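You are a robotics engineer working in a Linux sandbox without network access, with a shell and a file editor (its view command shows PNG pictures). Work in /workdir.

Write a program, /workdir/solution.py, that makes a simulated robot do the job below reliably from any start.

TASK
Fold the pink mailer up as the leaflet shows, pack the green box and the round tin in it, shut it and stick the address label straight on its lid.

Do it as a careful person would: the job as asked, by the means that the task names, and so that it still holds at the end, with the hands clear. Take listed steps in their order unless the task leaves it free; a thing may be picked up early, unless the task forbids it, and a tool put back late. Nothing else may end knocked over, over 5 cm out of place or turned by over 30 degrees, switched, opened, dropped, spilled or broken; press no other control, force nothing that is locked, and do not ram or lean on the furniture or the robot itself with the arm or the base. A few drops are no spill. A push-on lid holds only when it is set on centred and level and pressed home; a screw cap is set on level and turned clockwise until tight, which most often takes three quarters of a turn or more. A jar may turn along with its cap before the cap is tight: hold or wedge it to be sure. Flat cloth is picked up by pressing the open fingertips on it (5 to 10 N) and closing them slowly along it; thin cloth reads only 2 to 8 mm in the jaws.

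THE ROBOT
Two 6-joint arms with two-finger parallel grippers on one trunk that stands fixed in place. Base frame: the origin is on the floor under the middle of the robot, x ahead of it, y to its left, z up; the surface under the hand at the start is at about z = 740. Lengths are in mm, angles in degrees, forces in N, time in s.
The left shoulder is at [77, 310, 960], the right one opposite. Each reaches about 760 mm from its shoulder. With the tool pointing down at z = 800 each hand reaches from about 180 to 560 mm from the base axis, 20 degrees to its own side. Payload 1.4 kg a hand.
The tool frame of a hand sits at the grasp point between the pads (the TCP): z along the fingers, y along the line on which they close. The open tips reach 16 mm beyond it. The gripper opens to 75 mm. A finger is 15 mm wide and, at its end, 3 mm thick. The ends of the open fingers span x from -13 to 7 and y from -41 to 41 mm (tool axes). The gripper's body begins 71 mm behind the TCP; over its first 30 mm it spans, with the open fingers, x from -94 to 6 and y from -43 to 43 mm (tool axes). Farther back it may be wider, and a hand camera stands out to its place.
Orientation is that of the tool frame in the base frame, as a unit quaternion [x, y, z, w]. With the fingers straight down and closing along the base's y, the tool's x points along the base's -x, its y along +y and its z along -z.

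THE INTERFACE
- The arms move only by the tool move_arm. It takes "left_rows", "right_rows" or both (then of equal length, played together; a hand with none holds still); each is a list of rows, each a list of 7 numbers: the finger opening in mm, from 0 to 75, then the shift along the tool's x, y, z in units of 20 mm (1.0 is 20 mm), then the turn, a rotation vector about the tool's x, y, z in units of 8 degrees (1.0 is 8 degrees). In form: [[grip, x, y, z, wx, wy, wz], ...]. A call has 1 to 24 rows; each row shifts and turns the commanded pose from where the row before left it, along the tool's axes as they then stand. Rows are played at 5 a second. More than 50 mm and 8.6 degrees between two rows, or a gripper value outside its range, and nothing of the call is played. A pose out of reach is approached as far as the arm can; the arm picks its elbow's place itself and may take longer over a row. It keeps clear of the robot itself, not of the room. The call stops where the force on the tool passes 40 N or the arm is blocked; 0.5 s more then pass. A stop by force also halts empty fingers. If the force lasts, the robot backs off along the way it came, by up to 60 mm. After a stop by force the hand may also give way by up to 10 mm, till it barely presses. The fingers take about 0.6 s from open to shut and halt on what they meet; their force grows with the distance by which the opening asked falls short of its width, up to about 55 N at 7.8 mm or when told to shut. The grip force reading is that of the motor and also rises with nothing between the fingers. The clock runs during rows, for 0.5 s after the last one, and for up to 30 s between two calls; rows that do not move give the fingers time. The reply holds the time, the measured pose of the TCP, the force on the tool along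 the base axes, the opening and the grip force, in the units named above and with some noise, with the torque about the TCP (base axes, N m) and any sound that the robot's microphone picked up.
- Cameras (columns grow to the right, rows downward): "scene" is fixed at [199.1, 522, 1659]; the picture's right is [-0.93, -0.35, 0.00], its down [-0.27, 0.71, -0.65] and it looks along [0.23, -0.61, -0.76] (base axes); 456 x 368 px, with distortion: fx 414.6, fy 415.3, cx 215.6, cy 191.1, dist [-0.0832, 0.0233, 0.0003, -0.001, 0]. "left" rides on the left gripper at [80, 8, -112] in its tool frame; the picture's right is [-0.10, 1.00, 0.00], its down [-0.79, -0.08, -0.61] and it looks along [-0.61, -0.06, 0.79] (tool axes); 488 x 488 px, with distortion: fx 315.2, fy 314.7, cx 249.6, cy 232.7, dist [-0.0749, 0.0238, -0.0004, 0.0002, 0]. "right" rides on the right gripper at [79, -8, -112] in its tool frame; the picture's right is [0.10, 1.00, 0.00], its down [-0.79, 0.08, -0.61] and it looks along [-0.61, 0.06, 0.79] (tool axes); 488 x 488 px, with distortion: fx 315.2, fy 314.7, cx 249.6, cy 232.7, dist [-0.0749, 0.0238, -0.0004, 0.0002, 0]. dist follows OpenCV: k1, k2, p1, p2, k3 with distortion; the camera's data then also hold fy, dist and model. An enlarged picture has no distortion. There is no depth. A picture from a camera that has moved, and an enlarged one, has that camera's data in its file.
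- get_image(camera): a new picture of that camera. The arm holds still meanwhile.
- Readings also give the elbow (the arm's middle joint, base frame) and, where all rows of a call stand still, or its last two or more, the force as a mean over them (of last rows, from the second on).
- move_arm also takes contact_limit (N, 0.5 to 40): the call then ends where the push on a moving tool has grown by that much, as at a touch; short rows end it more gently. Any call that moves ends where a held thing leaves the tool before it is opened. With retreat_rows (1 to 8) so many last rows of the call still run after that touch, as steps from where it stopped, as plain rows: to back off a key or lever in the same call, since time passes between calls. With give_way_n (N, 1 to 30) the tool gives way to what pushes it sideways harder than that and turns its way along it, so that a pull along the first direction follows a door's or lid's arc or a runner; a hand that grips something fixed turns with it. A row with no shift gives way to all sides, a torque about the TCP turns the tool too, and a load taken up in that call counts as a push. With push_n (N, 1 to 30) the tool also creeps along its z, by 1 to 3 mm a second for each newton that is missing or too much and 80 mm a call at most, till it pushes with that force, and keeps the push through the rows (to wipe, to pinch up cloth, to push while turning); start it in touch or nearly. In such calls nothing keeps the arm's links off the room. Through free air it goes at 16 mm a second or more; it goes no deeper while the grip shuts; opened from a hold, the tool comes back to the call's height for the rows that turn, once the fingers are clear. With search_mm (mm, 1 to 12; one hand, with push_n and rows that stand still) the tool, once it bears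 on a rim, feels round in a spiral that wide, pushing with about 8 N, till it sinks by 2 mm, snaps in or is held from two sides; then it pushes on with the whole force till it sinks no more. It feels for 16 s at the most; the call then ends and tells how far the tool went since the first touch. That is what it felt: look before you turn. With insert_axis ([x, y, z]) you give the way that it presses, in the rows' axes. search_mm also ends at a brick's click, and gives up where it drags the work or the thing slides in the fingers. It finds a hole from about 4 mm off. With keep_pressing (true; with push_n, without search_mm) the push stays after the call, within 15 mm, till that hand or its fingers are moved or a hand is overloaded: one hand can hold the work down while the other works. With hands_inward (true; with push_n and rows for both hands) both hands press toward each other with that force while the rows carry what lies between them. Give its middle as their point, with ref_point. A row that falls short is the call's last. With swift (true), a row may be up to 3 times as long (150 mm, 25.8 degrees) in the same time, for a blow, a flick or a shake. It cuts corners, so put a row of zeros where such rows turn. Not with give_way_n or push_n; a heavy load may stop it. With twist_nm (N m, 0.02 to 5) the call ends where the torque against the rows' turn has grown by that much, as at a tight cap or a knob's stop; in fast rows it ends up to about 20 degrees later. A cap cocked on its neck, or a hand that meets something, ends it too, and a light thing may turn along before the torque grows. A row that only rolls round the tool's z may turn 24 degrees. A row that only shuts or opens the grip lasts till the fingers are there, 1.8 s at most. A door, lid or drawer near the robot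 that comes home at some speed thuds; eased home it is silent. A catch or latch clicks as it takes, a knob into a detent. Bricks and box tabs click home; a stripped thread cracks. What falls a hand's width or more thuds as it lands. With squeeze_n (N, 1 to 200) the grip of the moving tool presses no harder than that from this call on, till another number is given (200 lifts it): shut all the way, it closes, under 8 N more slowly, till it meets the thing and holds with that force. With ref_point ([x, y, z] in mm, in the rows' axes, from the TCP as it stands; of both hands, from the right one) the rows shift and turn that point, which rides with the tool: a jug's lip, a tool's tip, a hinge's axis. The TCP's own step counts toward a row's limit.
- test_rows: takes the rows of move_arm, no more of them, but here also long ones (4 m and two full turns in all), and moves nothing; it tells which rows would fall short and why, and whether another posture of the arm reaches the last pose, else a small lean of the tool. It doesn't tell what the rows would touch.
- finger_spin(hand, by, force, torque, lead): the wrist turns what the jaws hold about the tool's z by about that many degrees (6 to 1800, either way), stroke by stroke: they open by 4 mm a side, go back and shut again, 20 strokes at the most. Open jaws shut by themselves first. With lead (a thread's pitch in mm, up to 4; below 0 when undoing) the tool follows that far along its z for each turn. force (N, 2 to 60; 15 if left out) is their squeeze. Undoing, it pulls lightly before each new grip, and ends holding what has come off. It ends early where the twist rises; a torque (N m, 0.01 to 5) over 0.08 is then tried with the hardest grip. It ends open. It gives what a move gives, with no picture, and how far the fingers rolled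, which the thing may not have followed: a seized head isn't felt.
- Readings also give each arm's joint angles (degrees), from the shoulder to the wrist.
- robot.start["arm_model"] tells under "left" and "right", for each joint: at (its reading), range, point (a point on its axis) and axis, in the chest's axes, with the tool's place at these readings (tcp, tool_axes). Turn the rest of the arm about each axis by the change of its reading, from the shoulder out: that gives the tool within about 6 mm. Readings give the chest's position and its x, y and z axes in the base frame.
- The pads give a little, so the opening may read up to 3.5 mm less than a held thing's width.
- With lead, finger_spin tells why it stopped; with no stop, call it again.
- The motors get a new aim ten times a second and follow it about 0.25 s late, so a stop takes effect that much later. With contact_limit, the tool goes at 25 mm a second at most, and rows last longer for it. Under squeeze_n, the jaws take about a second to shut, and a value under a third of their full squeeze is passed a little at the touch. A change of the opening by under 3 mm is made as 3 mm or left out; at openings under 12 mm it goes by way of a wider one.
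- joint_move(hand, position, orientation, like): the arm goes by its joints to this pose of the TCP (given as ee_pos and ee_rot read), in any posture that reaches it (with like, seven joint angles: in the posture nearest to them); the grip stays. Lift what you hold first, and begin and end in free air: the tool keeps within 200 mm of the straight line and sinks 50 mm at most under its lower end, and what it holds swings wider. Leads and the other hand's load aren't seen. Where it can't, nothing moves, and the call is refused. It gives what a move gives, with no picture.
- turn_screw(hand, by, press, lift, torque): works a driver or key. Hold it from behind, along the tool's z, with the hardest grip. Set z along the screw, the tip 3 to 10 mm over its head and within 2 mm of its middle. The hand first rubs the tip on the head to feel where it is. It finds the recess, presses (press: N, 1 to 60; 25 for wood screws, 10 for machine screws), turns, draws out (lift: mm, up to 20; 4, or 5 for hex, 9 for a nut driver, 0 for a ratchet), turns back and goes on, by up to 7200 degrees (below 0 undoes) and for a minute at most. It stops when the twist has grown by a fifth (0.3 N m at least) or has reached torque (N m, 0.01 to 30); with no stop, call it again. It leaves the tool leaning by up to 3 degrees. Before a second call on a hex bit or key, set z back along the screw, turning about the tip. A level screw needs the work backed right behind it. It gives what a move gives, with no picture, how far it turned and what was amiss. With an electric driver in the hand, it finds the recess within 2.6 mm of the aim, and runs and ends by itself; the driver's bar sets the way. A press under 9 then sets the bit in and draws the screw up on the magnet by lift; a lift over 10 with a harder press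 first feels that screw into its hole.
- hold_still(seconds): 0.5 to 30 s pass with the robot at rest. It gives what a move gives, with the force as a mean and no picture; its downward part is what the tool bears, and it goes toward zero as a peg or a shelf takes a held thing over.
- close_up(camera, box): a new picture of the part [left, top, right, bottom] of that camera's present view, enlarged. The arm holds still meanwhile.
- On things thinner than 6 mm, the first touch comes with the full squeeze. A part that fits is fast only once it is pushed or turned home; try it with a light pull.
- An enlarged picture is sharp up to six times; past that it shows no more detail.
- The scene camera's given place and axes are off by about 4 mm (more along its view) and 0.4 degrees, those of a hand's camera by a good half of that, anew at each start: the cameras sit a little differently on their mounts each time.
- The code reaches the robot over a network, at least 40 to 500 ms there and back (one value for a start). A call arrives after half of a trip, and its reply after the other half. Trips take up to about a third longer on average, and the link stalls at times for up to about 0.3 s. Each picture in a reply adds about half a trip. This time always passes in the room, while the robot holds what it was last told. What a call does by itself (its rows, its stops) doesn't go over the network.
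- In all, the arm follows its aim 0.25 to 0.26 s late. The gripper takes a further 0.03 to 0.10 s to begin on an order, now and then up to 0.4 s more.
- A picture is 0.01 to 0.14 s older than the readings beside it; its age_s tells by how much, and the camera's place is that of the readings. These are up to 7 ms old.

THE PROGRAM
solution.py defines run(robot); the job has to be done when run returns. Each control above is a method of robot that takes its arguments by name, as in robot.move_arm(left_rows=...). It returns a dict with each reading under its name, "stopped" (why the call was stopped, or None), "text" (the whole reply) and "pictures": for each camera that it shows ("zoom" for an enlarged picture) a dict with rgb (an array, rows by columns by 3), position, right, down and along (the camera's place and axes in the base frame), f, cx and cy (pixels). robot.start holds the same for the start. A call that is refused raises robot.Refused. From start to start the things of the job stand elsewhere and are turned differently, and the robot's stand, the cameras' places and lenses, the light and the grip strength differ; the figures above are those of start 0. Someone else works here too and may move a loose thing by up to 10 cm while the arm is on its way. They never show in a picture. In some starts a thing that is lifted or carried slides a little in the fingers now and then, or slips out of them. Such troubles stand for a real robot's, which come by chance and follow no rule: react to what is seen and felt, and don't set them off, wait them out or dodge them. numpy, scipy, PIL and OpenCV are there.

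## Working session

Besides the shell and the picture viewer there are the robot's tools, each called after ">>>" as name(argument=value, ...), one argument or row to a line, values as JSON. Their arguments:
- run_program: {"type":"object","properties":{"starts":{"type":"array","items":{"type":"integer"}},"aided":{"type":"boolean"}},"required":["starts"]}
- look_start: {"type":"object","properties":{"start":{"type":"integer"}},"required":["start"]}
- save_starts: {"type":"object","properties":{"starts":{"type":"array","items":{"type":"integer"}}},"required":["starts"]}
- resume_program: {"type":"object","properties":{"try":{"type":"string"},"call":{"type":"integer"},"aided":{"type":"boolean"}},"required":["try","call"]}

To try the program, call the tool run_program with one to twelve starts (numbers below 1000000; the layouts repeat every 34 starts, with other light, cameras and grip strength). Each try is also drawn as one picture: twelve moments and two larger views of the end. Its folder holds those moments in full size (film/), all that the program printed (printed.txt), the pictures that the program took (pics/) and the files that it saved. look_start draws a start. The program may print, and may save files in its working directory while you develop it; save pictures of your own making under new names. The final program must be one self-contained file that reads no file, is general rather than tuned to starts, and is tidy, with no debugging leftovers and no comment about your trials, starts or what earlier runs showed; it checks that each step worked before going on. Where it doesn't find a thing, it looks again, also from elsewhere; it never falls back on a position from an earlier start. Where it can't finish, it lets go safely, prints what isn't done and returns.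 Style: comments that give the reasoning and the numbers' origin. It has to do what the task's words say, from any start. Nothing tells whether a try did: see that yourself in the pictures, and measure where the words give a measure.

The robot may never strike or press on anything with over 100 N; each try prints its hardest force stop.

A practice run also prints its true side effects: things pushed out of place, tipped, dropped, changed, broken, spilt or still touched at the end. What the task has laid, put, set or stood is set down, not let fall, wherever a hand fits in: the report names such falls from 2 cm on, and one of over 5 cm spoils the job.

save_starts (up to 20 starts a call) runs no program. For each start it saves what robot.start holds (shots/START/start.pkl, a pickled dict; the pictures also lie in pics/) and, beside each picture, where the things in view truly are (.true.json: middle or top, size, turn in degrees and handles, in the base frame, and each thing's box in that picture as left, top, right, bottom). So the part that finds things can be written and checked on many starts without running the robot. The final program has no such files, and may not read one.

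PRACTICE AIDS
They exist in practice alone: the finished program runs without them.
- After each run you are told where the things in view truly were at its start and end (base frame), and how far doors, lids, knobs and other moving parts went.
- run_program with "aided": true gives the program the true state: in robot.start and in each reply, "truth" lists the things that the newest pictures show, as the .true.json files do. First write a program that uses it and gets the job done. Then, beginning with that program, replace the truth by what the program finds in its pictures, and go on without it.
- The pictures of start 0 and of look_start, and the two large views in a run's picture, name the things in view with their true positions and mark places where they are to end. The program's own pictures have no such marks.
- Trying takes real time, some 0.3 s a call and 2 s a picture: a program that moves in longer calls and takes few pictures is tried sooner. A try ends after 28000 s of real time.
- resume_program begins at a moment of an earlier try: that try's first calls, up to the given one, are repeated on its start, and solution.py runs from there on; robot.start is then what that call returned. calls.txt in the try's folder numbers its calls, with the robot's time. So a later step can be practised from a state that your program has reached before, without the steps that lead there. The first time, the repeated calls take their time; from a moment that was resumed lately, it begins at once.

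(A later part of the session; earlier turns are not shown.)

```bash
cd /workdir; cat src/a_core.py src/b_shape.py src/c_model.py
```

```text
import re

import cv2
import numpy as np
from scipy.ndimage import distance_transform_edt, map_coordinates
from scipy.optimize import least_squares
from scipy.spatial import cKDTree
from scipy.spatial.transform import Rotation

SIDES = ("left", "right")
SIGN = {"left": 1, "right": -1}
OTHER = {"left": "right", "right": "left"}
UP = np.array([0.0, 0.0, 1.0])
TABLE = 740.0
TIP = 16.0  # the fingertips reach this far beyond the TCP


class Failed(Exception):
    """A step that cannot be finished; the text says why."""


# ---------------------------------------------------------------------------- geometry
# All of it works on single values and on stacks of them. Angles are in degrees.

def vec(*x):
    return np.array(x, float)


def norm(v):
    return np.linalg.norm(v, axis=-1)


def unit(v):
    return v / np.maximum(norm(v), 1e-9)[..., None]


def cross(a, b):
    a, b = np.asarray(a, float), np.asarray(b, float)
    return a[..., [1, 2, 0]] * b[..., [2, 0, 1]] - a[..., [2, 0, 1]] * b[..., [1, 2, 0]]


def apply(R, v):
    return (R @ np.asarray(v, float)[..., None])[..., 0]


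def inverse(R):
    return np.swapaxes(R, -1, -2)


def sind(a):
    return np.sin(np.radians(a))


def cosd(a):
    return np.cos(np.radians(a))


def atand(y, x):
    return np.degrees(np.arctan2(y, x))


def wrap(a, period=360):
    return (a + period / 2) % period - period / 2


def turn(rotvec):
    """Rotation matrix of a rotation vector."""
    w = np.radians(np.asarray(rotvec, float))
    a = norm(w)[..., None, None] / np.pi
    K = cross(np.eye(3), w[..., None, :])
    return np.eye(3) + np.sinc(a) * K + 0.5 * np.sinc(a / 2) ** 2 * (K @ K)


def turn_of(R):
    return Rotation.from_matrix(R).as_rotvec(degrees=True)


def rx(a):
    return turn(np.multiply.outer(a, [1, 0, 0]))


def ry(a):
    return turn(np.multiply.outer(a, [0, 1, 0]))


def rz(a):
    return turn(np.multiply.outer(a, UP))


def held(az, pitch=0.0, lean=0.0):
    """A hand's orientation: fingers down with the camera's side facing the bearing az, then its top
    tipped by pitch towards that side, and the whole leant by lean towards az + 90."""
    return rz(az) @ rx(-lean) @ ry(pitch) @ np.diag([1.0, -1.0, -1.0])


def grid(*axes):
    return np.stack(np.meshgrid(*axes, indexing="ij"), -1).reshape(-1, len(axes)).astype(float)


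# ---------------------------------------------------------------------------- the arms

class Arm:
    """One arm's kinematics: as the motors read it, and as it truly stands."""

    USED = [0, 1, 3, 4, 5, 6]  # the third of the seven listed joints does not move
    # The errors that calibration finds, with the spread expected of each: joint zeros (degrees),
    # sag (degrees per N m of gravity), play towards the side that gravity pulls to (degrees),
    # the mount's tilt and shift, and the camera's turn and shift on the gripper.
    SPREAD = np.r_[[1.5] * 3, [3.5] * 3, 0.01, 0.06, 0.1, 0.15, 0.15, 0.01, [0.03] * 3, [0.1] * 3,
                   0.4, 0.5, 0.1, [10.0] * 3, [0.25] * 3, [2.0] * 3]
    USUAL = np.r_[[0.0] * 6, 0.0, 0.03, 0.05, 0.25, 0.2, 0.0, [0.0] * 3, [0.1] * 3,
                  0.0, -0.7, 0.0, [0.0] * 9]
    STIFFNESS = vec(80, 80, 80, 10, 10, 10)  # N m per radian, from the joints' lag under a push

    def __init__(self, start, side):
        model, chest = start["arm_model"][side], np.array(start["chest position"], float)
        self.at = np.array(model["at"])[self.USED]
        self.range = np.array(model["range"])[self.USED]
        self.points = np.array(model["point"])[self.USED] + chest
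        self.axes = unit(np.array(model["axis"])[self.USED])
        self.tcp = np.array(model["tcp"]) + chest
        self.tool = Rotation.from_matrix(np.array(model["tool_axes"]).T).as_matrix()
        self.errors = self.USUAL.copy()
        # With the upper arm upright and the rest pointing ahead, the links' sizes can be read off.
        p, R, P, A = self.chain(vec(0, 0, 90, 0, 90, 0))
        wrist = vec(P[4, 0], P[4, 1], P[5, 2])
        self.wrist = R.T @ (wrist - p)
        self.shoulder = P[1, 0] - P[0, 0], P[1, 2]
        self.links = norm(P[2] - P[1]), norm(P[3] - P[2]), wrist[0] - P[3, 0]
        self.bend = atand(P[3, 2] - P[2, 2], P[3, 0] - P[2, 0])
        self.sense = np.sign([A[0, 2], A[4, 2], A[5, 0]])

    def chain(self, q):
        """TCP, tool axes, and each joint's point and axis at the joint readings q."""
        steps = turn(self.axes * (q - self.at)[..., None])
        R, t, points, axes = np.eye(3), np.zeros(q.shape[:-1] + (3,)), [], []
        for k, (point, axis) in enumerate(zip(self.points, self.axes)):
            points.append(R @ point + t)
            R = R @ steps[..., k, :, :]
            axes.append(R @ axis)
            t = points[-1] - R @ point
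        return R @ self.tcp + t, R @ self.tool, np.stack(points, -2), np.stack(axes, -2)

    def real(self, q, errors=None):
        """Like chain, with the calibrated errors. The links' masses are rough; calibration scales them."""
        e = self.errors if errors is None else errors
        p, R, P, A = self.chain(q)
        middles = np.concatenate([(P[..., :4, :] + P[..., 1:5, :]) / 2, P[..., 5:, :],
                                  (p + R @ vec(-38, 0, -100))[..., None, :]], -2)
        borne = np.triu(np.ones((6, 6))) * 9.81e-3 * vec(0, 1.3, 1.0, 0.45, 0.4, 0.7)
        load = (A * cross(borne @ middles - P * borne.sum(1)[:, None], -UP)).sum(-1)
        p, R, P, A = self.chain(q + e[:6] + e[6:12] * load + e[12:18] * np.tanh(load / 0.05))
        Q = turn(e[18:21])
        t = self.points[0] + e[21:24] - Q @ self.points[0]
        return p @ Q.T + t, Q @ R, P @ Q.T + t, A @ Q.T

    def camera(self, q, mount, errors=None):
        """The true place and axes of the hand's camera, from its given ones in the tool's axes."""
        e = self.errors if errors is None else errors
        p, R = self.real(q, e)[:2]
        return p + apply(R, mount[0] + e[27:30]), R @ turn(e[24:27]) @ mount[1]

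    def ideal(self, p, R):
        """Joint angles of the faultless arm, elbow up. A pose too far off gets an elbow angle below 0."""
        upper, fore, hand = self.links
        wrist = p + R @ self.wrist - self.points[0] * [1, 1, 0]
        bearing = atand(wrist[..., 1], wrist[..., 0])
        L = rz(-bearing) @ R
        pitch, yaw = atand(L[..., 0, 2], L[..., 2, 2]) % 360, np.degrees(np.arcsin(L[..., 1, 2].clip(-1, 1)))
        x = apply(rz(-yaw) @ ry(90 - pitch), L[..., 0])
        out = norm(wrist[..., :2]) - hand * sind(pitch) - self.shoulder[0]
        up = wrist[..., 2] - hand * cosd(pitch) - self.shoulder[1]
        cosine = (out ** 2 + up ** 2 - upper ** 2 - fore ** 2) / (2 * upper * fore)
        elbow = np.degrees(np.arccos(cosine.clip(-1, 1)))
        lift = atand(out, up) - atand(fore * sind(elbow), upper + fore * cosd(elbow))
        elbow = elbow + self.bend
        return np.stack([self.sense[0] * bearing, lift, np.where(cosine < 1, elbow, -100 * cosine),
                         wrap(pitch - lift - elbow), 90 + self.sense[1] * yaw,
                         self.sense[2] * atand(x[..., 1], -x[..., 2])], -1)

    def solve(self, tip, R, rounds=4):
        """Joint readings at which the fingertips truly have this pose."""
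        q = wanted = self.ideal(tip - TIP * R[..., 2], R)
        for _ in range(rounds):
            q = q + wrap(wanted - self.ideal(*self.real(q)[:2])).clip(-12, 12)
        return np.where(wanted[..., 2:3] < 0, wanted, q)

    def margin(self, q):
        """Degrees left to the nearest joint stop; a nearly straight elbow counts as one."""
        stops = np.minimum(q - self.range[:, 0], self.range[:, 1] - q).min(-1)
        return np.minimum(stops, (q[..., 2] - self.bend - 12) / 2)


def hand_spheres(opening):
    """The gripper as spheres (x, y, z, radius) in tool axes, from its given size and its outline."""
    out = []
    for z, back, thick in ((12, -7, 3), (4, -14, 4), (-6, -23, 5.5), (-18, -33, 8), (-30, -44, 12),
                           (-43, -58, 17), (-57, -90, 23)):
        r = max(thick / 2, 2.5)
        for x in np.linspace(6 - r, back + r, int((6 - back) / max(1.6 * r, 9)) + 1):
            out += [(x, s * (opening + thick) / 2, z, r) for s in (-1, 1)]
    out += [(x, y, -77, 11) for x in np.linspace(-84, -4, 5) for y in np.linspace(-33, 33, 4)]
    out += [(-44, 0, z, 30) for z in (-105, -130, -155, -180)] + [(-84, 0, -97, 15)]
    out += [(x, 0, -122, 7) for x in (0, 15, 30, 45, 60)] + [(88, 0, -120, 17)]
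    return np.array(out, float)


SHUT, SPREADING = hand_spheres(0), hand_spheres(1) - hand_spheres(0)


def hand_at(p, R, opening):
    spheres = SHUT + np.multiply.outer(opening, SPREADING)
    centres = spheres[..., :3] @ inverse(R) + p[..., None, :]
    return np.concatenate([centres, np.broadcast_to(SHUT[:, 3:], centres.shape[:-1] + (1,))], -1)


def links_at(p, R, P, A):
    """Spheres of the wrist's motors, the forearm, the elbow and the upper arm, from what Arm.chain gives."""
    elbow, knuckle, axis = P[..., 2, :], P[..., 3, :], A[..., 3, :]
    wrist = p + R @ vec(-44, 0, -167)
    out, ridge = unit(P[..., 4, :] - wrist), unit(cross(knuckle - elbow, axis))
    spheres = [(wrist + out * d, 34) for d in (50, 68)] + [(knuckle + axis * d, 34) for d in (-12, 12)]
    spheres += [((wrist + out * 55) * (1 - f) + (knuckle + out * 25) * f, 26) for f in (0.5, 0.9)]
    spheres += [((elbow + ridge * 45) * (1 - f) + knuckle * f, 36) for f in np.linspace(0.1, 0.85, 6)]
    spheres += [(elbow * (1 - f) + P[..., 1, :] * f, 48) for f in np.linspace(-0.15, 1, 6)]
    return np.stack([np.concatenate([c, np.full(c.shape[:-1] + (1,), r)], -1) for c, r in spheres], -2)


def arm_at(chain, opening):
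    return np.concatenate([hand_at(chain[0], chain[1], opening), links_at(*chain)], -2)


def sphere_gap(a, b):
    return (norm(a[..., :, None, :3] - b[:, :3]) - a[..., :, None, 3] - b[:, 3]).min((-1, -2))


def corner_gap(beyond, spheres):
    """Least gap of spheres whose middles lie so far beyond each face of a square-edged body."""
    return (norm(np.maximum(beyond, 0)) + np.minimum(beyond.max(-1), 0) - spheres[..., 3]).min(-1)


def stand_gap(spheres):
    """Gap to the robot's own stand: solid for x < 155 and z < 852, as test_rows reports it."""
    return corner_gap(spheres[..., [0, 2]] - [155, 852], spheres)


class Block:
    """A level box: its middle, the bearing of its first side, and its size."""

    def __init__(self, centre, yaw, size):
        self.centre, self.yaw, self.size = np.array(centre, float), yaw, np.array(size, float)

    def at(self, *offset):
        return self.centre + rz(self.yaw) @ offset

    def gap(self, spheres):
        return corner_gap(np.abs((spheres[..., :3] - self.centre) @ rz(self.yaw)) - self.size / 2, spheres)


# ---------------------------------------------------------------------------- the mailer
# Its own axes: u runs towards the lid, v to the left, z up, from the table under the base's middle.

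CARD = 2.8  # thickness of the board


class Panel:
    """A convex piece of the flat blank, hinged to its parent along a line through `hinge`."""

    def __init__(self, parent, hinge, out, outline):
        self.parent, self.hinge, self.out = parent, vec(*hinge, CARD / 2), vec(*out, 0)
        self.axis = cross(self.out, UP)
        corners = np.c_[outline, np.full(len(outline), CARD / 2)]
        if cross(corners, np.roll(corners, -1, 0))[:, 2].sum() < 0:
            corners = corners[::-1]
        sides = np.roll(corners, -1, 0) - corners
        self.corners, self.normals = corners, unit(cross(sides, UP))
        self.offsets = (corners * self.normals).sum(1)
        steps = [(k, (np.arange(n) + 0.5) / n) for k, n in enumerate(np.round(norm(sides) / 6).astype(int)) if n]
        self.rim = np.vstack([corners[k] + np.outer(f, sides[k]) for k, f in steps])
        self.rim_normals = np.vstack([np.tile(self.normals[k], (len(f), 1)) for k, f in steps])
        face = grid(np.arange(-108, 270, 18), np.arange(-207, 210, 18), [CARD / 2])
        self.face = face[self.beside(face) < -2]

    def beside(self, points):
        """How far points of the flat blank lie outside this panel."""
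        return (points @ self.normals.T - self.offsets).max(-1)


def blank():
    """The panels, measured on pictures of the flat blank."""
    def both(half):
        return half + [(u, -v) for u, v in half[::-1]]

    rounding = [(250 + 18.5 * cosd(a), 54 + 18.5 * sind(a)) for a in np.linspace(90, 0, 5)]
    panels = {
        "base": Panel(None, (0, 0), (1, 0), both([(-54, 88.3), (54, 88.3)])),
        "front": Panel("base", (-54, 0), (-1, 0), both([(-111.5, 85.3), (-54, 85.3)])),
        "back": Panel("base", (54, 0), (1, 0), both([(54, 85.3), (111.8, 85.3)])),
        "lid": Panel("back", (112, 0), (1, 0), both([(112, 77.5), (216, 77.5)])),
        "tuck": Panel("lid", (216, 0), (1, 0), both([(216, 72.5)] + rounding)),
    }
    ear = [(57, 85.3), (57, 131), (61, 135), (94.5, 135), (108.5, 110.3), (110.3, 85.3)]
    wing = [(114, 77.5), (119, 92), (126, 102), (136, 110.5), (159, 126), (193, 126), (209, 77.5)]
    for side, s in SIGN.items():
        for name, parent, crease, outline in (
                ("front ear", "front", 85, [(-u, v) for u, v in ear]),
                ("back ear", "back", 85, ear),
                ("wing", "lid", 77, wing),
                ("outer", "base", 88.3, [(-55.5, 88.3), (-55.5, 146.3), (55.5, 146.3), (55.5, 88.3)]),
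                ("top", side + " outer", 146.3, [(-51.2, 146.3), (-51, 153.1), (51, 153.1), (51.2, 146.3)]),
                ("inner", side + " top", 153.1, [(-51, 153.1), (-48.4, 209.4), (48.4, 209.4), (51, 153.1)])):
            panels[f"{side} {name}"] = Panel(parent, (0, s * crease), (0, s), [(u, s * v) for u, v in outline])
    for name, panel in panels.items():
        # A rim point is on a cut edge unless the panel's parent or child goes on from there.
        kin = [p for n, p in panels.items() if n == panel.parent or p.parent == name]
        panel.cut = np.min([p.beside(panel.rim + panel.rim_normals) for p in kin], 0) > 0
        panel.line = [name] + (panels[panel.parent].line if panel.parent else [])
    return panels


PANELS = blank()


class Mailer:
    """Where the mailer's base lies, and how far each crease is folded (degrees from flat)."""

    def __init__(self, origin, R, folds=None):
        self.origin, self.R = np.array(origin, float), R
        self.folds = {name: 0.0 for name in PANELS} | (folds or {})
        self.yaw = atand(R[1, 0], R[0, 0])
        # For each panel (R, t), which take a point of the flat blank to where it now is.
        self.frames = {}
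        creases = turn([panel.axis * self.folds[name] for name, panel in PANELS.items()])
        for (name, panel), crease in zip(PANELS.items(), creases):
            Q, t = self.frames.get(panel.parent, (R, self.origin))
            self.frames[name] = Q @ crease, t + (Q - Q @ crease) @ panel.hinge

    def folded(self, folds):
        return Mailer(self.origin, self.R, self.folds | folds)

    def placed(self, x, y, yaw):
        return Mailer((x, y, TABLE), rz(yaw), self.folds)

    @property
    def place(self):
        return vec(*self.origin[:2], self.yaw)

    def at(self, *point):
        return self.origin + self.R @ point

    def points(self, kind):
        """All the panels' rim or face points."""
        return np.vstack([getattr(PANELS[name], kind) @ R.T + t for name, (R, t) in self.frames.items()])

    def gap(self, spheres):
        gaps = []
        for name, (R, t) in self.frames.items():
            p = (spheres[..., :3] - t) @ R
            gaps.append(np.hypot(np.maximum(PANELS[name].beside(p), 0), p[..., 2] - CARD / 2) - spheres[..., 3])
        return np.min(gaps, 0).min(-1) - CARD / 2

    def hits(self, eye, points):
        """For each panel and point: how far before the point the ray from the eye meets the panel
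        (below 0: behind the point; NaN: it misses)."""
        out = []
        for name, (R, t) in self.frames.items():
            start, way = (eye - t) @ R, (points - eye) @ R
            share = (CARD / 2 + np.sign(start[2]) * CARD / 2 - start[2]) / (way[:, 2] + 1e-9)
            inside = (PANELS[name].beside(start + share[:, None] * way) < 0) & (share > 0)
            out.append(np.where(inside, (1 - share) * norm(way), np.nan))
        return np.array(out)

    def edges(self, eye):
        """Where pink ends, seen from the eye: along the silhouette, and on both sides of a cut edge,
        whose flutes are cream. Gives points, ways out of the pink, and each one's panel number."""
        rim, out, face, cut, owner = (np.concatenate(part) for part in zip(*[
            (p.rim @ R.T + t, p.rim_normals @ R.T, np.tile(R[:, 2], (len(p.rim), 1)), p.cut, np.full(len(p.rim), k))
            for k, (p, (R, t)) in enumerate(zip(PANELS.values(), self.frames.values()))]))
        sight = unit(eye - rim)
        facing = (face * sight).sum(1)
        near = rim + face * np.sign(facing)[:, None] * CARD / 2
        far = 2 * rim - near
        across = unit(cross(cross(face, out), sight))
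        across *= np.sign((across * out).sum(1))[:, None]
        others = np.arange(len(PANELS))[:, None] != owner
        shown = ~((self.hits(eye, near) > 2) & others).any(0) & (np.abs(facing) > 0.2)
        cream = cut & ((out * sight).sum(1) > 0.45)
        beyond = np.where(others, self.hits(eye, np.where(cream[:, None], far, near) + 2.5 * across), np.nan)
        backed, covered = np.isfinite(beyond).any(0), (beyond > -2.5).any(0)
        first, second = shown & (cream | ~backed) & ~covered, shown & cream & backed & ~covered
        return (np.vstack([near[first], far[second]]), np.vstack([across[first], -across[second]]),
                np.r_[owner[first], owner[second]])
```

```bash
cd /workdir; cat src/d_see.py src/e_hands.py src/f_calibrate.py src/g_bench.py
```

```text
# ---------------------------------------------------------------------------- seeing

def sample(image, pixels, outside=0.0):
    return map_coordinates(image, np.moveaxis(pixels[..., ::-1], -1, 0), order=1, cval=outside)


def pick(mask, pixels):
    """The mask's values at the nearest pixels; 0 outside the picture."""
    k = (pixels + 1.5).clip(0, np.array(mask.shape[::-1]) + 1).astype(int)
    return np.pad(mask, 1)[k[..., 1], k[..., 0]]


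class View:
    """A picture, the place of its camera, and the robot's spheres that may hide things in it."""

    def __init__(self, picture, robot):
        self.rgb = np.asarray(picture["rgb"])
        self.eye = np.array(picture["position"], float)
        self.R = Rotation.from_matrix(np.array([picture[k] for k in ("right", "down", "along")]).T).as_matrix()
        self.focal = vec(picture["f"], picture.get("fy", picture["f"]))
        self.middle = vec(picture["cx"], picture["cy"])
        self.dist = np.array(picture.get("dist", np.zeros(5)), float)
        self.robot = robot
        # Red plus blue over green tells the board from the table, the wall and white paper
        # in any light: it reads 0.19 to 0.35 on the board and under 0.06 on those.
        r, g, b = cv2.split(cv2.GaussianBlur(self.rgb.astype(np.float32), (0, 0), 0.7))
        self.tint = r + b - 2 * g
        self.pink = (self.tint > 0.115 * (r + g)) & (r - g > 16) & (b > 0.8 * g)
        # The gripper, the stand and the feeder are nearly black, and may hide the board's edge.
        dark = cv2.erode((np.maximum(r, g) < 85).astype(np.uint8), np.ones((5, 5)))
        self.dark = cv2.dilate(dark, np.ones((13, 13))) > 0
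        self.border = None

    def project(self, points):
        d = (points - self.eye) @ self.R
        xy = (d[..., :2] / np.maximum(d[..., 2:], 1e-3)).clip(-1.5, 1.5)
        k1, k2, p1, p2, _ = self.dist
        r2 = (xy ** 2).sum(-1, keepdims=True)
        xy = xy * (1 + k1 * r2 + k2 * r2 ** 2 + 2 * (xy @ [p2, p1])[..., None]) + r2 * [p2, p1]
        return xy * self.focal + self.middle

    def onto(self, pixels, z):
        """The points at height z that these pixels show."""
        xy = cv2.undistortPoints(((pixels - self.middle) / self.focal).reshape(-1, 1, 2), np.eye(3), self.dist)
        rays = np.c_[xy[:, 0], np.ones(len(xy))] @ self.R.T
        return self.eye + rays * (z - self.eye[2]) / np.minimum(rays[:, 2:], -1e-3)

    def within(self, pixels):
        return ((pixels > 3) & (pixels < np.array(self.rgb.shape[1::-1]) - 4)).all(-1)

    def sees(self, points, margin=5):
        """Which points are in the picture, and not behind the robot or within margin of its outline."""
        rays, centres = points - self.eye, self.robot[:, :3] - self.eye
        along = unit(rays) @ centres.T
        near = (centres ** 2).sum(1) - along ** 2 < (self.robot[:, 3] + margin * np.minimum(along / 200, 1)) ** 2
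        pixels = self.project(points)
        return self.within(pixels) & ~pick(self.dark, pixels) & ~(near & (along > 25) & (along < norm(rays)[:, None] + 5)).any(1)

    def contour(self):
        """The border of the pink, to a part of a pixel: points and ways out of it."""
        if self.border is None:
            mask = self.pink.astype(np.uint8)
            pixels = np.argwhere((mask > cv2.erode(mask, cv2.getStructuringElement(cv2.MORPH_CROSS, (3, 3)))) & ~self.dark)[:, ::-1]
            soft = cv2.GaussianBlur(mask.astype(np.float32), (0, 0), 1.3)
            ways = -unit(np.stack([cv2.Sobel(soft, -1, *d)[pixels[:, 1], pixels[:, 0]] for d in ((1, 0), (0, 1))], -1))
            steps = np.arange(-2.5, 3.6, 0.5)
            profile = sample(self.tint, pixels[:, None] + steps[:, None] * ways[:, None])
            fall = profile[:, :-2] - profile[:, 2:]
            weight = np.maximum(fall - 0.5 * fall.max(1, keepdims=True), 1e-6)
            points = pixels + (weight @ steps[1:-1] / weight.sum(1))[:, None] * ways
            self.border = np.vstack([points, [-1e3, -1e3]]), np.vstack([ways, [1, 0]])
        return self.border


def search(views, mailer, places):
    """Of these places (x, y, yaw), the one where the most of the mailer falls on pink."""
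    local = (mailer.points("face") - mailer.origin) @ mailer.R
    points = local @ inverse(rz(places[:, 2])) + np.c_[places[:, :2], np.full(len(places), mailer.origin[2])][:, None]
    score = np.zeros(len(places))
    for view in views:
        # A miss counts double, unless the robot may be in the way there.
        value = np.where(view.pink, 1, -2).astype(np.int8)
        hidden = view.dark.astype(np.uint8)
        for pixel, depth, radius in zip(view.project(view.robot[:, :3]), (view.robot[:, :3] - view.eye) @ view.R[:, 2], view.robot[:, 3]):
            if depth > 25:
                cv2.circle(hidden, pixel.astype(int).tolist(), int(view.focal[0] * (radius + 4) / depth), 1, -1)
        score += pick(np.where((hidden > 0) & ~view.pink, 0, value), view.project(points)).sum(1)
    return mailer.placed(*places[score.argmax()])


def around(place, reach, step, swing, turn_step):
    shifts = np.arange(-reach, reach + 0.1, step)
    return place + grid(shifts, shifts, np.arange(-swing, swing + 0.1, turn_step))


def fit(views, guess, loose=None, free=(8, 8, 0.3, 0.1, 0.1, 4), gates=(12, 9, 6, 4, 3, 2, 1.5)):
    """Moves the model until its edges lie on those in the pictures. `free` is how far the guess may
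    be off (shift, then turn, along x, y, z), `loose` the same for named creases; edges are matched
    within the gates (mm). The result has `support`, the share of its visible edges that was found,
    `found`, their number, and `doubt`, the covariance of the pose and those creases."""
    loose = loose or {}
    prior = 1 / np.r_[free, list(loose.values())] ** 2
    moves = np.array([[name in panel.line for name in loose] for panel in PANELS.values()]).reshape(len(PANELS), -1)
    x, mailer = np.zeros(len(prior)), guess
    for gate in gates:
        normal, pull, misses = np.diag(prior), -prior * x, []
        for view in views:
            points, ways, owner = mailer.edges(view.eye)
            keep = view.sees(points)
            points, ways, owner = points[keep], ways[keep], owner[keep]
            pixels = view.project(points)
            step = view.project(points + ways) - pixels
            scale, (border, border_ways) = norm(step), view.contour()
            # Nearest in place and direction: a quarter turn counts like twice the gate.
            weight = 1.4 * gate * (np.median(scale) if len(scale) else 1)
            far, nearest = cKDTree(np.c_[border, weight * border_ways]).query(np.c_[pixels, weight * unit(step)])
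            slope = np.stack([((view.project(points + d) - pixels) * border_ways[nearest]).sum(1) for d in np.eye(3)], -1)
            slope = np.maximum((slope * ways).sum(1), 0.3 * scale)
            miss = ((border[nearest] - pixels) * border_ways[nearest]).sum(1) / slope
            miss = np.where(far < 1.6 * gate * scale + 1.5, miss, 99)
            columns = [ways, np.radians(cross(points - mailer.origin, ways))]
            for k, name in enumerate(loose):
                R, t = mailer.frames[name]
                lever = cross(points - R @ PANELS[name].hinge - t, ways) @ (R @ PANELS[name].axis)
                columns.append(np.radians(lever * moves[owner, k])[:, None])
            J = np.hstack(columns)
            trust = np.maximum(1 - (miss / (1.6 * gate)) ** 2, 0) ** 2 / (0.7 + gate / 4) ** 2
            normal, pull = normal + (J.T * trust) @ J, pull + J.T @ (trust * miss)
            misses.append(miss)
        x = x + np.linalg.solve(normal, pull)
        mailer = Mailer(guess.origin + x[:3], turn(x[3:6]) @ guess.R,
                        guess.folds | {name: guess.folds[name] + d for name, d in zip(loose, x[6:])})
    misses = np.abs(np.concatenate(misses))
    mailer.found = (misses < 1.6).sum()
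    mailer.support, mailer.doubt = mailer.found / max(len(misses), 1), np.linalg.inv(normal)
    return mailer


# ---------------------------------------------------------------------------- moving

class At:
    """A point of a hand's way: the middle between the fingertips, the tool's axes, the opening, and
    the force (N) and torque (N mm) that the fingertips are to exert there."""

    def __init__(self, tip, R, grip, push=(0, 0, 0), twist=(0, 0, 0)):
        self.tip, self.R, self.grip = np.array(tip, float), R, grip
        self.push, self.twist = np.array(push, float), np.array(twist, float)

    def but(self, **changes):
        return At(**vars(self) | changes)

    def off(self, *shift, out=0.0, grip=None):
        """Without force, shifted, and drawn back along the fingers by `out`."""
        return At(self.tip + (shift or 0) - out * self.R[:, 2], self.R, self.grip if grip is None else grip)

    def into(self, frame):
        """From the axes of a frame (anything with an origin and R) into the base frame."""
        return At(frame.origin + frame.R @ self.tip, frame.R @ self.R, self.grip, frame.R @ self.push, frame.R @ self.twist)

    def towards(self, goal, share):
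        a, b = vars(self), vars(goal)
        return At(R=self.R @ turn(share * turn_of(self.R.T @ goal.R)), **{k: a[k] + share * (b[k] - a[k]) for k in a if k != "R"})


def stack(way, name):
    return np.array([getattr(at, name) for at in way], float)


class Track:
    """One row for each way point: the joints at rest there, and the command. The joints are springs,
    so the command runs ahead by the torque that the wanted force takes over their stiffness."""

    def __init__(self, arm, way, rests=None):
        self.way = way
        self.rests = arm.solve(stack(way, "tip"), stack(way, "R")) if rests is None else rests
        P, A = arm.real(self.rests)[2:]
        torque = apply(cross(A, stack(way, "tip")[:, None] - P), stack(way, "push")) + apply(A, stack(way, "twist"))
        self.aims = self.rests + np.degrees(torque / 1000 / Arm.STIFFNESS)


class Hands:
    """Moves both hands and takes their pictures, in true (calibrated) coordinates."""

    def __init__(self, robot):
        self.robot, self.reply, self.heard = robot, robot.start, ""
        self.arm = {side: Arm(robot.start, side) for side in SIDES}
        self.aim, self.goal = {}, {side: At(*self.pose(side), self.width(side)) for side in SIDES}
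        self.anchor()

    def joints(self, side):
        return np.array(self.reply[side + "_joint angles"])[Arm.USED]

    def pose(self, side, q=None):
        p, R = self.arm[side].real(self.joints(side) if q is None else q)[:2]
        return p + TIP * R[:, 2], R

    def width(self, side):
        return float(self.reply[side + "_width"])

    def spheres(self, side):
        return arm_at(self.arm[side].real(self.joints(side)), self.width(side))

    def anchor(self):
        """Rows are steps from the last command, which is unknown at first and after a stop; a joint
        move to where each hand stands makes it known."""
        for side in SIDES:
            q = self.aim[side] = self.joints(side)
            self.goal[side] = At(*self.pose(side), self.goal[side].grip)
            p, R = self.arm[side].chain(q)[:2]
            try:
                self.reply = self.robot.joint_move(hand=side, position=p.tolist(), like=np.insert(q, 2, 0).tolist(),
                                                   orientation=Rotation.from_matrix(R).as_quat().tolist())
            except self.robot.Refused:
                pass  # after a stop the command is the measured pose in any case

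    def track(self, side, way, speed):
        """Straight lines through the way points. A newton moves the command by up to 7 mm, so a
        change of force is spread over several rows too."""
        rows, here = [], self.goal[side]
        for goal in way:
            n = int(np.ceil(max(norm(goal.tip - here.tip) / (0.2 * speed), norm(turn_of(here.R.T @ goal.R)) / 7,
                                norm(goal.push - here.push) / 2.5, 1) - 1e-3))
            rows += [here.towards(goal, (k + 1) / n) for k in range(n)]
            here = goal
        return Track(self.arm[side], rows)

    def play(self, tracks, **options):
        """Plays tracks for one hand or both together. Gives the number of rows that are left when
        the robot stops early, and why it did."""
        length = max(len(track.way) for track in tracks.values())
        for first in range(0, length, 24):
            rows, numbers = {}, {}
            for side, track in tracks.items():
                k = numbers[side] = np.arange(first, min(first + 24, length)).clip(0, len(track.way) - 1)
                p, R = self.arm[side].chain(np.vstack([self.aim[side], track.aims[k]]))[:2]
                back = inverse(R[:-1])
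                rows[side + "_rows"] = np.c_[stack(track.way, "grip")[k].clip(0, 75), apply(back, np.diff(p, axis=0)) / 20,
                                             turn_of(back @ R[1:]) / 8]
            steps = np.vstack(list(rows.values()))
            if norm(steps[:, 1:4]).max() > 2.45 or norm(steps[:, 4:]).max() > 1.06:
                options = options | {"swift": True}
            try:
                self.reply = self.robot.move_arm(**{name: r.tolist() for name, r in rows.items()}, **options)
            except self.robot.Refused as why:
                return length - first, str(why)
            self.heard += "".join(re.findall(r"heard:.*", self.reply["text"]))
            for side, k in numbers.items():
                self.aim[side], self.goal[side] = tracks[side].aims[k[-1]], tracks[side].way[k[-1]]
            stop = re.search(r"(?:stopped in|out of reach).*?row (\d+).*", self.reply["text"])
            if stop or self.reply["stopped"]:
                why = stop[0] if stop else self.reply["stopped"]
                self.anchor()
                return length - first - (int(stop[1]) - 1 if stop else 0), why
        return 0, None

    def wait(self, seconds):
        self.reply = self.robot.hold_still(seconds=seconds)

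    def view(self, camera):
        """A new picture; a hand's camera gets its calibrated place."""
        view = View(self.robot.get_image(camera=camera)["pictures"][camera], np.vstack([self.spheres(side) for side in SIDES]))
        if camera in SIDES:
            view.side, view.joints = camera, self.joints(camera)
            p, R = self.arm[camera].chain(view.joints)[:2]
            view.mount = R.T @ (view.eye - p), R.T @ view.R
            view.eye, view.R = self.arm[camera].camera(view.joints, view.mount)
        return view


def calibrate(arms, sights, place):
    """Finds the arms' errors and the blank's place (x, y, yaw) with which all sights agree. A sight
    is a hand's view with the flat blank fitted to it. Gives the place and each sight's misfit."""
    usual, spread, n = np.tile(Arm.USUAL, 2), np.tile(Arm.SPREAD, 2), len(Arm.USUAL)
    # Besides the fit's own doubt, the joints repeat to about 0.4 mm and 0.1 degrees.
    weights = np.array([np.linalg.cholesky(np.linalg.inv(blank.doubt + np.diag([0.16] * 3 + [0.01] * 3))).T for _, blank in sights])
    seen = np.array([(blank.origin - view.eye) @ view.R for view, blank in sights])
    turned = np.array([view.R.T @ blank.R for view, blank in sights])
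    joints, *mounts = (np.array(part) for part in zip(*[(view.joints, *view.mount) for view, _ in sights]))
    own = [np.array([view.side == side for view, _ in sights]) for side in SIDES]

    def misfits(x):
        eye, R = np.zeros((len(sights), 3)), np.zeros((len(sights), 3, 3))
        for side, k, errors in zip(SIDES, own, np.split(usual + spread * x[3:], 2)):
            eye[k], R[k] = arms[side].camera(joints[k], [part[k] for part in mounts], errors)
        return apply(weights, np.c_[eye + apply(R, seen) - [*x[:2], TABLE], turn_of(R @ turned @ rz(-x[2]))])

    x = np.r_[place, (np.r_[arms["left"].errors, arms["right"].errors] - usual) / spread]
    trust = np.ones((len(sights), 1))
    for _ in range(3):  # a sight that disagrees with the rest loses its weight
        x = least_squares(lambda x: np.r_[(trust * misfits(x)).ravel(), x[3:]], x, method="lm", ftol=1e-3).x
        trust = 1 / np.hypot(1, norm(misfits(x)) / 5)[:, None]
    for side, errors in zip(SIDES, np.split(usual + spread * x[3:], 2)):
        arms[side].errors = errors
    return x[:3], norm(misfits(x))


# ---------------------------------------------------------------------------- the bench

class Bench:
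    """What stands round the mailer: heights over a grid of the table, and a few known blocks."""

    CELL, CORNER, SHAPE = 10.0, vec(60, -700, TABLE), (85, 141, 40)
    CELLS = CORNER + CELL * grid(range(SHAPE[0]), range(SHAPE[1]), [0])

    def __init__(self, heights):
        self.heights, self.blocks = heights.reshape(self.SHAPE[:2]), {}
        solid = self.CELL * np.arange(self.SHAPE[2]) < self.heights[..., None]
        self.field = self.CELL * (distance_transform_edt(~solid) - distance_transform_edt(solid).clip(1) + 0.5)

    def gap(self, spheres, skip=()):
        cells = np.moveaxis((spheres[..., :3] - self.CORNER) / self.CELL, -1, 0)
        gap = (map_coordinates(self.field, cells, order=1, mode="nearest") - spheres[..., 3]).min(-1)
        return np.min([gap] + [block.gap(spheres) for name, block in self.blocks.items() if name not in skip], 0)
```

```bash
cd /workdir; cat src/h_worker.py src/z_dev.py; cat tmp/e1.py tmp/fake.py tmp/load.py
```

```text
# ---------------------------------------------------------------------------- getting about

def mirrored(side, az, pitch=0.0, lean=0.0):
    """held() for the left hand, or its mirror image for the right."""
    return held(SIGN[side] * az, pitch, SIGN[side] * lean)


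def shortfall(value, wanted):
    return np.maximum(wanted - value, 0)


class Worker:
    """The hands, with what is known of the mailer and the bench, and safe ways to move them."""

    def __init__(self, robot):
        self.hands, self.mailer = Hands(robot), None
        self.bench = Bench(np.full(len(Bench.CELLS), 90.0))
        self.load = {side: np.zeros((0, 4)) for side in SIDES}  # spheres of what a hand holds, in its axes

    def gaps(self, side, q, grip):
        """An arm's gaps to the table, the stand, the other arm, the bench's things and the mailer."""
        chain = self.hands.arm[side].real(q)
        load = self.load[side][:, :3] @ inverse(chain[1]) + chain[0][:, None]
        spheres = np.concatenate([hand_at(*chain[:2], grip), np.dstack([load, np.tile(self.load[side][:, 3], (len(q), 1))]),
                                  links_at(*chain)], 1)
        return np.stack([(spheres[..., 2] - spheres[..., 3]).min(1) - TABLE,
                         stand_gap(arm_at(self.hands.arm[side].chain(q), grip)[:, :-2]),
                         sphere_gap(spheres, self.hands.spheres(OTHER[side])) - 10,
                         self.bench.gap(spheres),
                         self.mailer.gap(spheres) if self.mailer else np.full(len(q), 99)], 1)

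    def play(self, tracks, **options):
        left, why = self.hands.play(tracks, **options)
        if why:
            raise Failed(why)

    def travel(self, side, goal):
        """Takes a hand through free air, by its joints: directly, or by a detour if that is clearer."""
        hands, arm, start = self.hands, self.hands.arm[side], self.hands.goal[side]
        best = None
        for x, y, z in ((0, 0, 0), (0, 0, 50), (0, 60, 40), (0, 0, 120), (0, 130, 70), (50, 60, 100), (-60, 60, 110),
                        (0, 70, 190), (0, 200, 140), (60, 0, 200)):
            detour = [start.off(x, SIGN[side] * y, z), goal.off(x, SIGN[side] * y, z)]
            for vias in ([detour[:1], detour[1:], detour] if z else [[]]):
                way = [start] + vias + [goal]
                corners = arm.solve(stack(way, "tip"), stack(way, "R"))
                if vias and arm.margin(corners[1:-1]).min() < 2:
                    continue
                # A row takes at most 45 mm, or 11 degrees of a joint.
                steps = np.maximum(norm(np.diff(stack(way, "tip"), axis=0)) / 45, np.abs(np.diff(corners, axis=0)).max(1) / 11)
                marks = np.r_[0, np.cumsum(np.ceil(steps + 1e-3))]
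                rows = np.arange(marks[-1] + 1)
                q = np.stack([np.interp(rows, marks, joint) for joint in corners.T], 1)
                grip = np.interp(rows, [0, marks[-1]], [start.grip, goal.grip])
                # 25 mm all round, but near its ends no more than they have.
                gaps = self.gaps(side, q, grip)
                wanted = np.minimum(np.minimum(gaps[0] + 5 * rows[:, None], gaps[-1] + 5 * rows[::-1, None]) - 3, 25)
                lack = shortfall(gaps, wanted).max()
                if best is None or len(rows) + 1.5 * lack < best[0]:
                    best = len(rows) + 1.5 * lack, lack, q[1:], grip[1:], shortfall(gaps, np.minimum(wanted, 0)).max()
            if best[1] < 4:
                break
        _, _, q, grip, clash = best
        if clash > 5 or arm.margin(q[-1]) < 0:
            raise Failed(f"the {side} hand has no free way to {np.round(goal.tip)}")
        p, R = arm.real(q)[:2]
        self.play({side: Track(arm, [At(*pose) for pose in zip(p + TIP * R[..., 2], R, grip)][:-1] + [goal.off()], q)})

    def viewpoint(self, side, target, az, pitch, lean=0, distance=340):
        """A free pose, as near to this one as may be, from which the hand's camera sees the target.
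        The gripper fills the lower part of the picture, so the aim is 24 degrees off the tool's axis."""
        k = grid([0, -20, 20], [1, 0.65, 0.3], [1, 0.85, 1.15, 1.3], [0, -50, 50])
        R = mirrored(side, az + k[:, 0], pitch * k[:, 1], lean * k[:, 1])
        tips = target + np.outer(k[:, 3], [1, 0, 0]) - apply(R, vec(80, 0, -112 - TIP) + np.outer(distance * k[:, 2], [-0.41, 0, 0.91]))
        q = self.hands.arm[side].solve(tips, R)
        cost = np.abs(k - k[0]) @ [0.15, 10, 15, 0.06] + 3 * shortfall(self.hands.arm[side].margin(q), 8)
        near = cost.argsort()[:40]
        best = near[(cost[near] + shortfall(self.gaps(side, q[near], np.full(len(near), 75.0)), 25).sum(1)).argmin()]
        return At(tips[best], R[best], 75)

    def park(self, side):
        self.travel(side, At((270, 390 * SIGN[side], TABLE + 220), mirrored(side, 180, 8), 75))

    def find_blank(self):
        """Looks for the flat blank all over the bench, with all cameras."""
        views = [self.hands.view(camera) for camera in ("scene",) + SIDES]
        places = grid(np.arange(170, 500, 22), np.arange(-220, 240, 22), np.arange(-56, 57, 8))
        self.mailer = search(views[:1], Mailer((0, 0, TABLE), np.eye(3)), places)
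        self.mailer = fit(views[:1], search(views[:1], self.mailer, around(self.mailer.place, 15, 5, 6, 3)))
        return views

    def sight(self, view):
        """A hand's view with the flat blank fitted to it, free in all six ways."""
        guess = search([view], self.mailer, around(self.mailer.place, 40, 8, 6, 3))
        return view, fit([view], guess, free=(25, 25, 25, 5, 5, 5), gates=(20, 16, 12, 9, 6, 4, 3, 2, 1.5))

    def settle(self, sights):
        """Calibrates the arms with these sights, and fits the blank to each of them anew."""
        place, misfits = calibrate(self.hands.arm, [s for s in sights if s[1].support > 0.6], self.mailer.place)
        self.mailer = self.mailer.placed(*place)
        for k, (view, _) in enumerate(sights):
            view.eye, view.R = self.hands.arm[view.side].camera(view.joints, view.mount)
            sights[k] = view, fit([view], self.mailer, free=(25, 25, 25, 5, 5, 5))
        for side in SIDES:
            self.hands.goal[side] = At(*self.hands.pose(side, self.hands.aim[side]), self.hands.goal[side].grip)
        return misfits

    def learn_arms(self):
        """The hands lie degrees off from where the motors read them. The flat blank is a pattern of known
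        size, so views of it from postures like those of the work tell the joints' errors."""
        hands, blank = self.hands, self.mailer
        self.bench = Bench(90 + 2 * ((Bench.CELLS - blank.at(270, 0, 0)) @ blank.R[:, 0]).clip(0))
        sights = []

        def watch(sides):
            for side in sides:
                self.travel(side, self.viewpoint(side, self.mailer.at(30, 60 * SIGN[side], 0), 115, 18, distance=380))

        watch(SIDES)
        sights += [self.sight(hands.view(side)) for side in SIDES]
        self.settle(sights)
        for side in SIDES:
            self.park(OTHER[side])
            for pose in ((90, 32, -28), (100, 3, -35), (60, 12, 5), (90, 32, 35), (100, 0, 45), (135, 10, 15),
                         (180, 8, 30), (185, 22, 0), (180, 12, -42)):
                self.travel(side, self.viewpoint(side, self.mailer.at(45, 0, 0), *pose))
                sights.append(self.sight(hands.view(side)))
            self.settle(sights)
        self.park("right")
        watch(SIDES)
        sights += [self.sight(hands.view(side)) for side in SIDES]
        self.settle(sights)
        return sights, self.settle(sights)


# ---------------------------------------------------------------- development aids
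import pickle, os, sys, time, glob, traceback, json
np.set_printoptions(precision=1, suppress=True, linewidth=220)
_log = open('log.txt', 'w', buffering=1)
def log(*a): print(*a, file=_log)
NAMES = {'front':'front wall','back':'back wall','lid':'lid','tuck':'tuck flap'}
SHORT = {'front':'F','back':'B','lid':'lid','tuck':'tuck'}
for _s in SIDES:
    for _a,_b,_k in (('front ear','front ear','fe'),('back ear','back ear','be'),('outer','outer wall','o'),('top','wall top','t'),('inner','inner wall','i'),('wing','lid wing','w')):
        NAMES[f'{_s} {_a}'] = f'{_s} {_b}'; SHORT[f'{_s} {_a}'] = _s[0].upper()+_k
class Dev: job = None; truth = {}; n = 0; gauge = None; t = 0; shots = 0
def true_place():
    m = Dev.truth.get('pink mailer')
    return None if m is None else gauged(vec(*m['centre'][:2], m['yaw'] + 90))
def gauged(p):
    if Dev.gauge is None: return p
    a, b = Dev.gauge; d = rz(b[2] - a[2])[:2, :2] @ (p[:2] - a[:2]) + b[:2]
    return vec(*d, p[2] + b[2] - a[2])
def true_folds(): return {k: Dev.truth['pink mailer ' + n]['now'] for k, n in NAMES.items() if 'pink mailer ' + n in Dev.truth}
def fold_line(f): return ' '.join(f'{SHORT[k]}={v:.0f}' for k, v in f.items() if k in SHORT and abs(v) > 0.6)
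def truth_line():
    m = Dev.truth.get('pink mailer')
    return (f"{true_place()} tilt {m['tilt']} " if m else '') + fold_line(true_folds())
class Counting:
    def __init__(s, robot): s._r = robot; s.start = robot.start; s.Refused = robot.Refused
    def __getattr__(s, k):
        f = getattr(s._r, k)
        def g(**kw):
            try: r = f(**kw)
            except s.Refused as e: log('    ! refused', k, str(e)[:200]); raise
            Dev.n += 1; Dev.t = r.get('t', Dev.t)
            if r.get('truth') is not None and r.get('pictures'): Dev.truth = {t['name']: t for t in r['truth']}
            if k in ('move_arm', 'joint_move', 'hold_still'):
                for line in r['text'].split('\n'):
                    if not line.startswith(('t:', 'stops so far', 'left_', 'right_', 'left joints', 'right joints', 'chest')): log('    !', line[:230])
            return r
        return g
_play = Hands.play
def _logged_play(self, tracks, **options):
    out = _play(self, tracks, **options); m = Dev.job.mailer if Dev.job else None
    o, M = (m.origin, m.R) if m else (np.zeros(3), np.eye(3))
    where = [f.name for f in traceback.extract_stack()[:-1] if f.name not in ('play', 'move', '<module>', 'run', 'main', 'do', '<lambda>')][-2:]
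    for s, tr in tracks.items():
        p, Rr = self.pose(s); a = tr.way[-1]
        log(f"#{Dev.n} {self.reply['t']} {'/'.join(where)} {s[0].upper()}{len(tr.way)} at {M.T@(p-o)} d {M.T@(p-a.tip)} r {M.T@turn_of(Rr@a.R.T)} F {M.T@self.reply[s+'_contact_force']}{' w %.1f' % self.width(s) if a.grip < 74 else ''}", out[1] or '')
        LAGS.append((s, tr.aims[-1], self.joints(s), tr.aims[-1] - tr.aims[max(-2, -len(tr.aims))], norm(a.push)))
    return out
LAGS = []
Hands.play = _logged_play
def scene_shot(j, tag='', half=190, centre=None):
    sc = Dev.scene; d = np.array([sc['right'], sc['down'], sc['along']]) @ ((j.mailer.at(20, 0, 50) if centre is None else centre) - sc['position'])
    x, y, w = sc['cx'] + sc['f']*d[0]/d[2], sc['cy'] + sc['f']*d[1]/d[2], sc['f']*half/d[2]
    r = j.hands.robot.close_up(camera='scene', box=[max(0,x-w), max(0,y-w*.8), min(455,x+w), min(367,y+w*.8)])
    cv2.imwrite(f'v{Dev.n:03d}{tag}.jpg', r['pictures']['zoom']['rgb'][..., ::-1]); log(f'#{Dev.n}   >> {tag}', truth_line())
def slim(view):
    d = dict(vars(view))
    for k in ('tint', 'pink', 'dark', 'border'): d.pop(k, None)
    return d
def begin(robot, cls):
    Dev.scene = {k: v for k, v in robot.start['pictures']['scene'].items() if k != 'rgb'}
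    Dev.truth = {t['name']: t for t in robot.start.get('truth') or []}
    Dev.job = cls(Counting(robot)); return Dev.job
def run(robot):
    j=begin(robot,Worker); h=j.hands; t0=time.process_time(); out={'start':robot.start}
    try:
        first=sorted(SIDES,key=lambda s:-SIGN[s]*h.goal[s].tip[1])
        for s in first: j.park(s)
        views=j.find_blank(); log('blank',j.mailer.place,j.mailer.support,j.mailer.found,truth_line()); out['first']=[slim(v) for v in views]; out['scene_fit']=j.mailer.place
        sights,mis=j.learn_arms(); log('cal',j.mailer.place,truth_line(),'\n',mis,'\n',np.array([100*s[1].support for s in sights]).round(),[int(s[1].found) for s in sights])
        out.update(sights=[slim(s[0]) for s in sights],errors={s:h.arm[s].errors for s in SIDES},place=j.mailer.place)
        sv=[]
        for s in SIDES:
            for tgt,az,p in (((560,250),165,22),((430,330),180,5)):
                j.travel(s,j.viewpoint(s,vec(tgt[0],SIGN[s]*tgt[1],740),az,p,distance=400)); sv.append(slim(h.view(s)))
            j.park(s)
        sv.append(slim(h.view('scene'))); out['survey']=sv
        log('cpu',time.process_time()-t0)
        m=j.mailer; P=lambda u,v,z,f=(0,0,0),a=0: At((u,v,z),held(-90+a,12),75,f).into(m)
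        mv=lambda way,sp: j.play({'right':h.track('right',way,sp)})
        j.bench=Bench(np.r_[10.,np.zeros(len(Bench.CELLS)-1)])
        j.travel('right',P(70,0,110)); mv([P(70,0,12)],120); mv([P(70,0,0),P(70,0,1,(0,0,-8))],40); scene_shot(j)
        mv([P(90,25,1,(1.5,2,-8))],40); scene_shot(j)
        mv([P(90,25,1,(0,0,-8),12)]*2,40); scene_shot(j)
        mv([P(90,25,3,a=12),P(90,25,110,a=12)],100); scene_shot(j)
    except Exception: log(traceback.format_exc())
    out['lags']=LAGS; pickle.dump(out,open('data.pkl','wb'))
"""kinematic stand-in for the robot, to catch slips before a real run"""
import pickle,sys,os,runpy,numpy as np
n=int(sys.argv[1]); os.makedirs('/workdir/tmp/dry',exist_ok=True); os.chdir('/workdir/tmp/dry')
G=runpy.run_path('/workdir/solution.py'); G=G['run'].__globals__; globals().update({k:v for k,v in G.items() if not k.startswith('__') and k!='n'})
st=pickle.load(open(f'/workdir/shots/{n}/start.pkl','rb'))
class R:
    start=st; Refused=RuntimeError
    def __init__(s):
        s.arm={k:Arm(st,k) for k in SIDES}; s.r=dict(st); s.r.update(stopped=None,text='t:'); s.r.pop('pictures')
        for a in s.arm.values(): a.errors=a.errors*0
    def q(s,k): return np.array(s.r[k+'_joint angles'])[Arm.USED]
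    def joint_move(s,**k): return dict(s.r)
    def hold_still(s,seconds): s.r['t']+=seconds; return dict(s.r)
    def move_arm(s,**kw):
        for k in SIDES:
            if k+'_rows' in kw:
                p,Q=s.arm[k].chain(s.q(k))[:2]; lim=3 if kw.get('swift') else 1
                for r in kw[k+'_rows']:
                    r=np.array(r); assert norm(r[1:4])<=2.5*lim and norm(r[4:])<=1.075*lim and 0<=r[0]<=75,r
                    p=p+Q@r[1:4]*20; Q=Q@turn(r[4:]*8)
                s.r[k+'_joint angles']=np.insert(s.arm[k].solve(p+16*Q[:,2],Q),2,0); s.r[k+'_width']=r[0]; nrow=len(kw[k+'_rows'])
        s.r['t']=round(s.r['t']+nrow*.2+.8,1); return dict(s.r)
    def get_image(s,camera):
        pic=dict(st['pictures'][camera]); s.r['t']=round(s.r['t']+.4,1)
        if camera!='scene':
            p0,R0=s.arm[camera].chain(np.array(st[camera+'_joint angles'])[Arm.USED])[:2]; p,Q=s.arm[camera].chain(s.q(camera))[:2]
            pic['position']=p+Q@R0.T@(pic['position']-p0)
            for k in('right','down','along'): pic[k]=Q@R0.T@pic[k]
        v=View(pic,np.zeros((1,4))); im=np.zeros((v.rgb.shape[0]*2,v.rgb.shape[1]*2,3),'u1')+np.uint8([155,168,184])
        for name,(Q,t) in M.frames.items():
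            c=PANELS[name].corners; c=np.vstack([np.linspace(a,b,6) for a,b in zip(c,np.roll(c,-1,0))])+[0,0,1.4]
            cv2.fillPoly(im,[np.round(v.project(c@Q.T+t)*2+.5).astype('i4')],(210,152,156))
        pic['rgb']=cv2.resize(im,None,fx=.5,fy=.5,interpolation=cv2.INTER_AREA)
        return dict(s.r,pictures={camera:pic})
    def close_up(s,camera,box): r=s.get_image(camera); r['pictures']={'zoom':r['pictures'][camera]}; return r
T={t['name']:t for c in('scene','left','right') for t in json.load(open(f'/workdir/shots/{n}/pics/000_{c}.true.json'))['things']}
M=Mailer((*T['pink mailer']['centre'][:2],740),rz(T['pink mailer']['yaw']+90))
G['run'](R()); print(open('log.txt').read())
import glob,pickle,time,json,sys
for _f in sorted(glob.glob('/workdir/src/[a-y]_*.py')): exec(compile(open(_f).read(),_f,'exec'))
np.set_printoptions(precision=2,suppress=True,linewidth=220)
def truth0(n):
    T={}
    for cc in ['scene','left','right']:
        for t in json.load(open(f'/workdir/shots/{n%34}/pics/000_{cc}.true.json'))['things']: T[t['name']]=t
    return T
def draw(view,m,size=None):
    im=view.rgb[...,::-1].copy(); S=2; im=cv2.resize(im,None,fx=S,fy=S,interpolation=cv2.INTER_CUBIC)
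    for p in view.contour()[0]: 
        x,y=np.round((p+.5)*S-.5).astype(int)
        if 0<=y<im.shape[0] and 0<=x<im.shape[1]: im[y,x]=(0,255,255)
    if m is not None:
        P,W,_=m.edges(view.eye); k=view.sees(P)
        for p,kk in zip(view.project(P),k): cv2.circle(im,np.round((p+.5)*S-.5).astype(int).tolist(),2,(0,160,0) if kk else (255,0,0),-1)
    return im if size is None else cv2.resize(im,(size,size*im.shape[0]//im.shape[1]),interpolation=cv2.INTER_AREA)
def sheet(ims,cols,out='/workdir/tmp/a.png'):
    H=max(i.shape[0] for i in ims); W=max(i.shape[1] for i in ims)
    ims=[cv2.copyMakeBorder(i,0,H-i.shape[0],0,W-i.shape[1],0) for i in ims]; ims+=[ims[0]*0]*(-len(ims)%cols)
    cv2.imwrite(out,np.vstack([np.hstack(ims[i:i+cols]) for i in range(0,len(ims),cols)]))
def label(im,t): cv2.putText(im,str(t),(4,18),0,.6,(0,0,0),4); cv2.putText(im,str(t),(4,18),0,.6,(0,255,255),1); return im
def unslim(d):
    v=View(dict(rgb=d['rgb'],position=d['eye'],right=d['R'][:,0],down=d['R'][:,1],along=d['R'][:,2],f=d['focal'][0],fy=d['focal'][1],cx=d['middle'][0],cy=d['middle'][1],dist=d['dist']),d['robot'])
    for k in ('side','joints','mount'):
        if k in d: setattr(v,k,d[k])
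    return v
```

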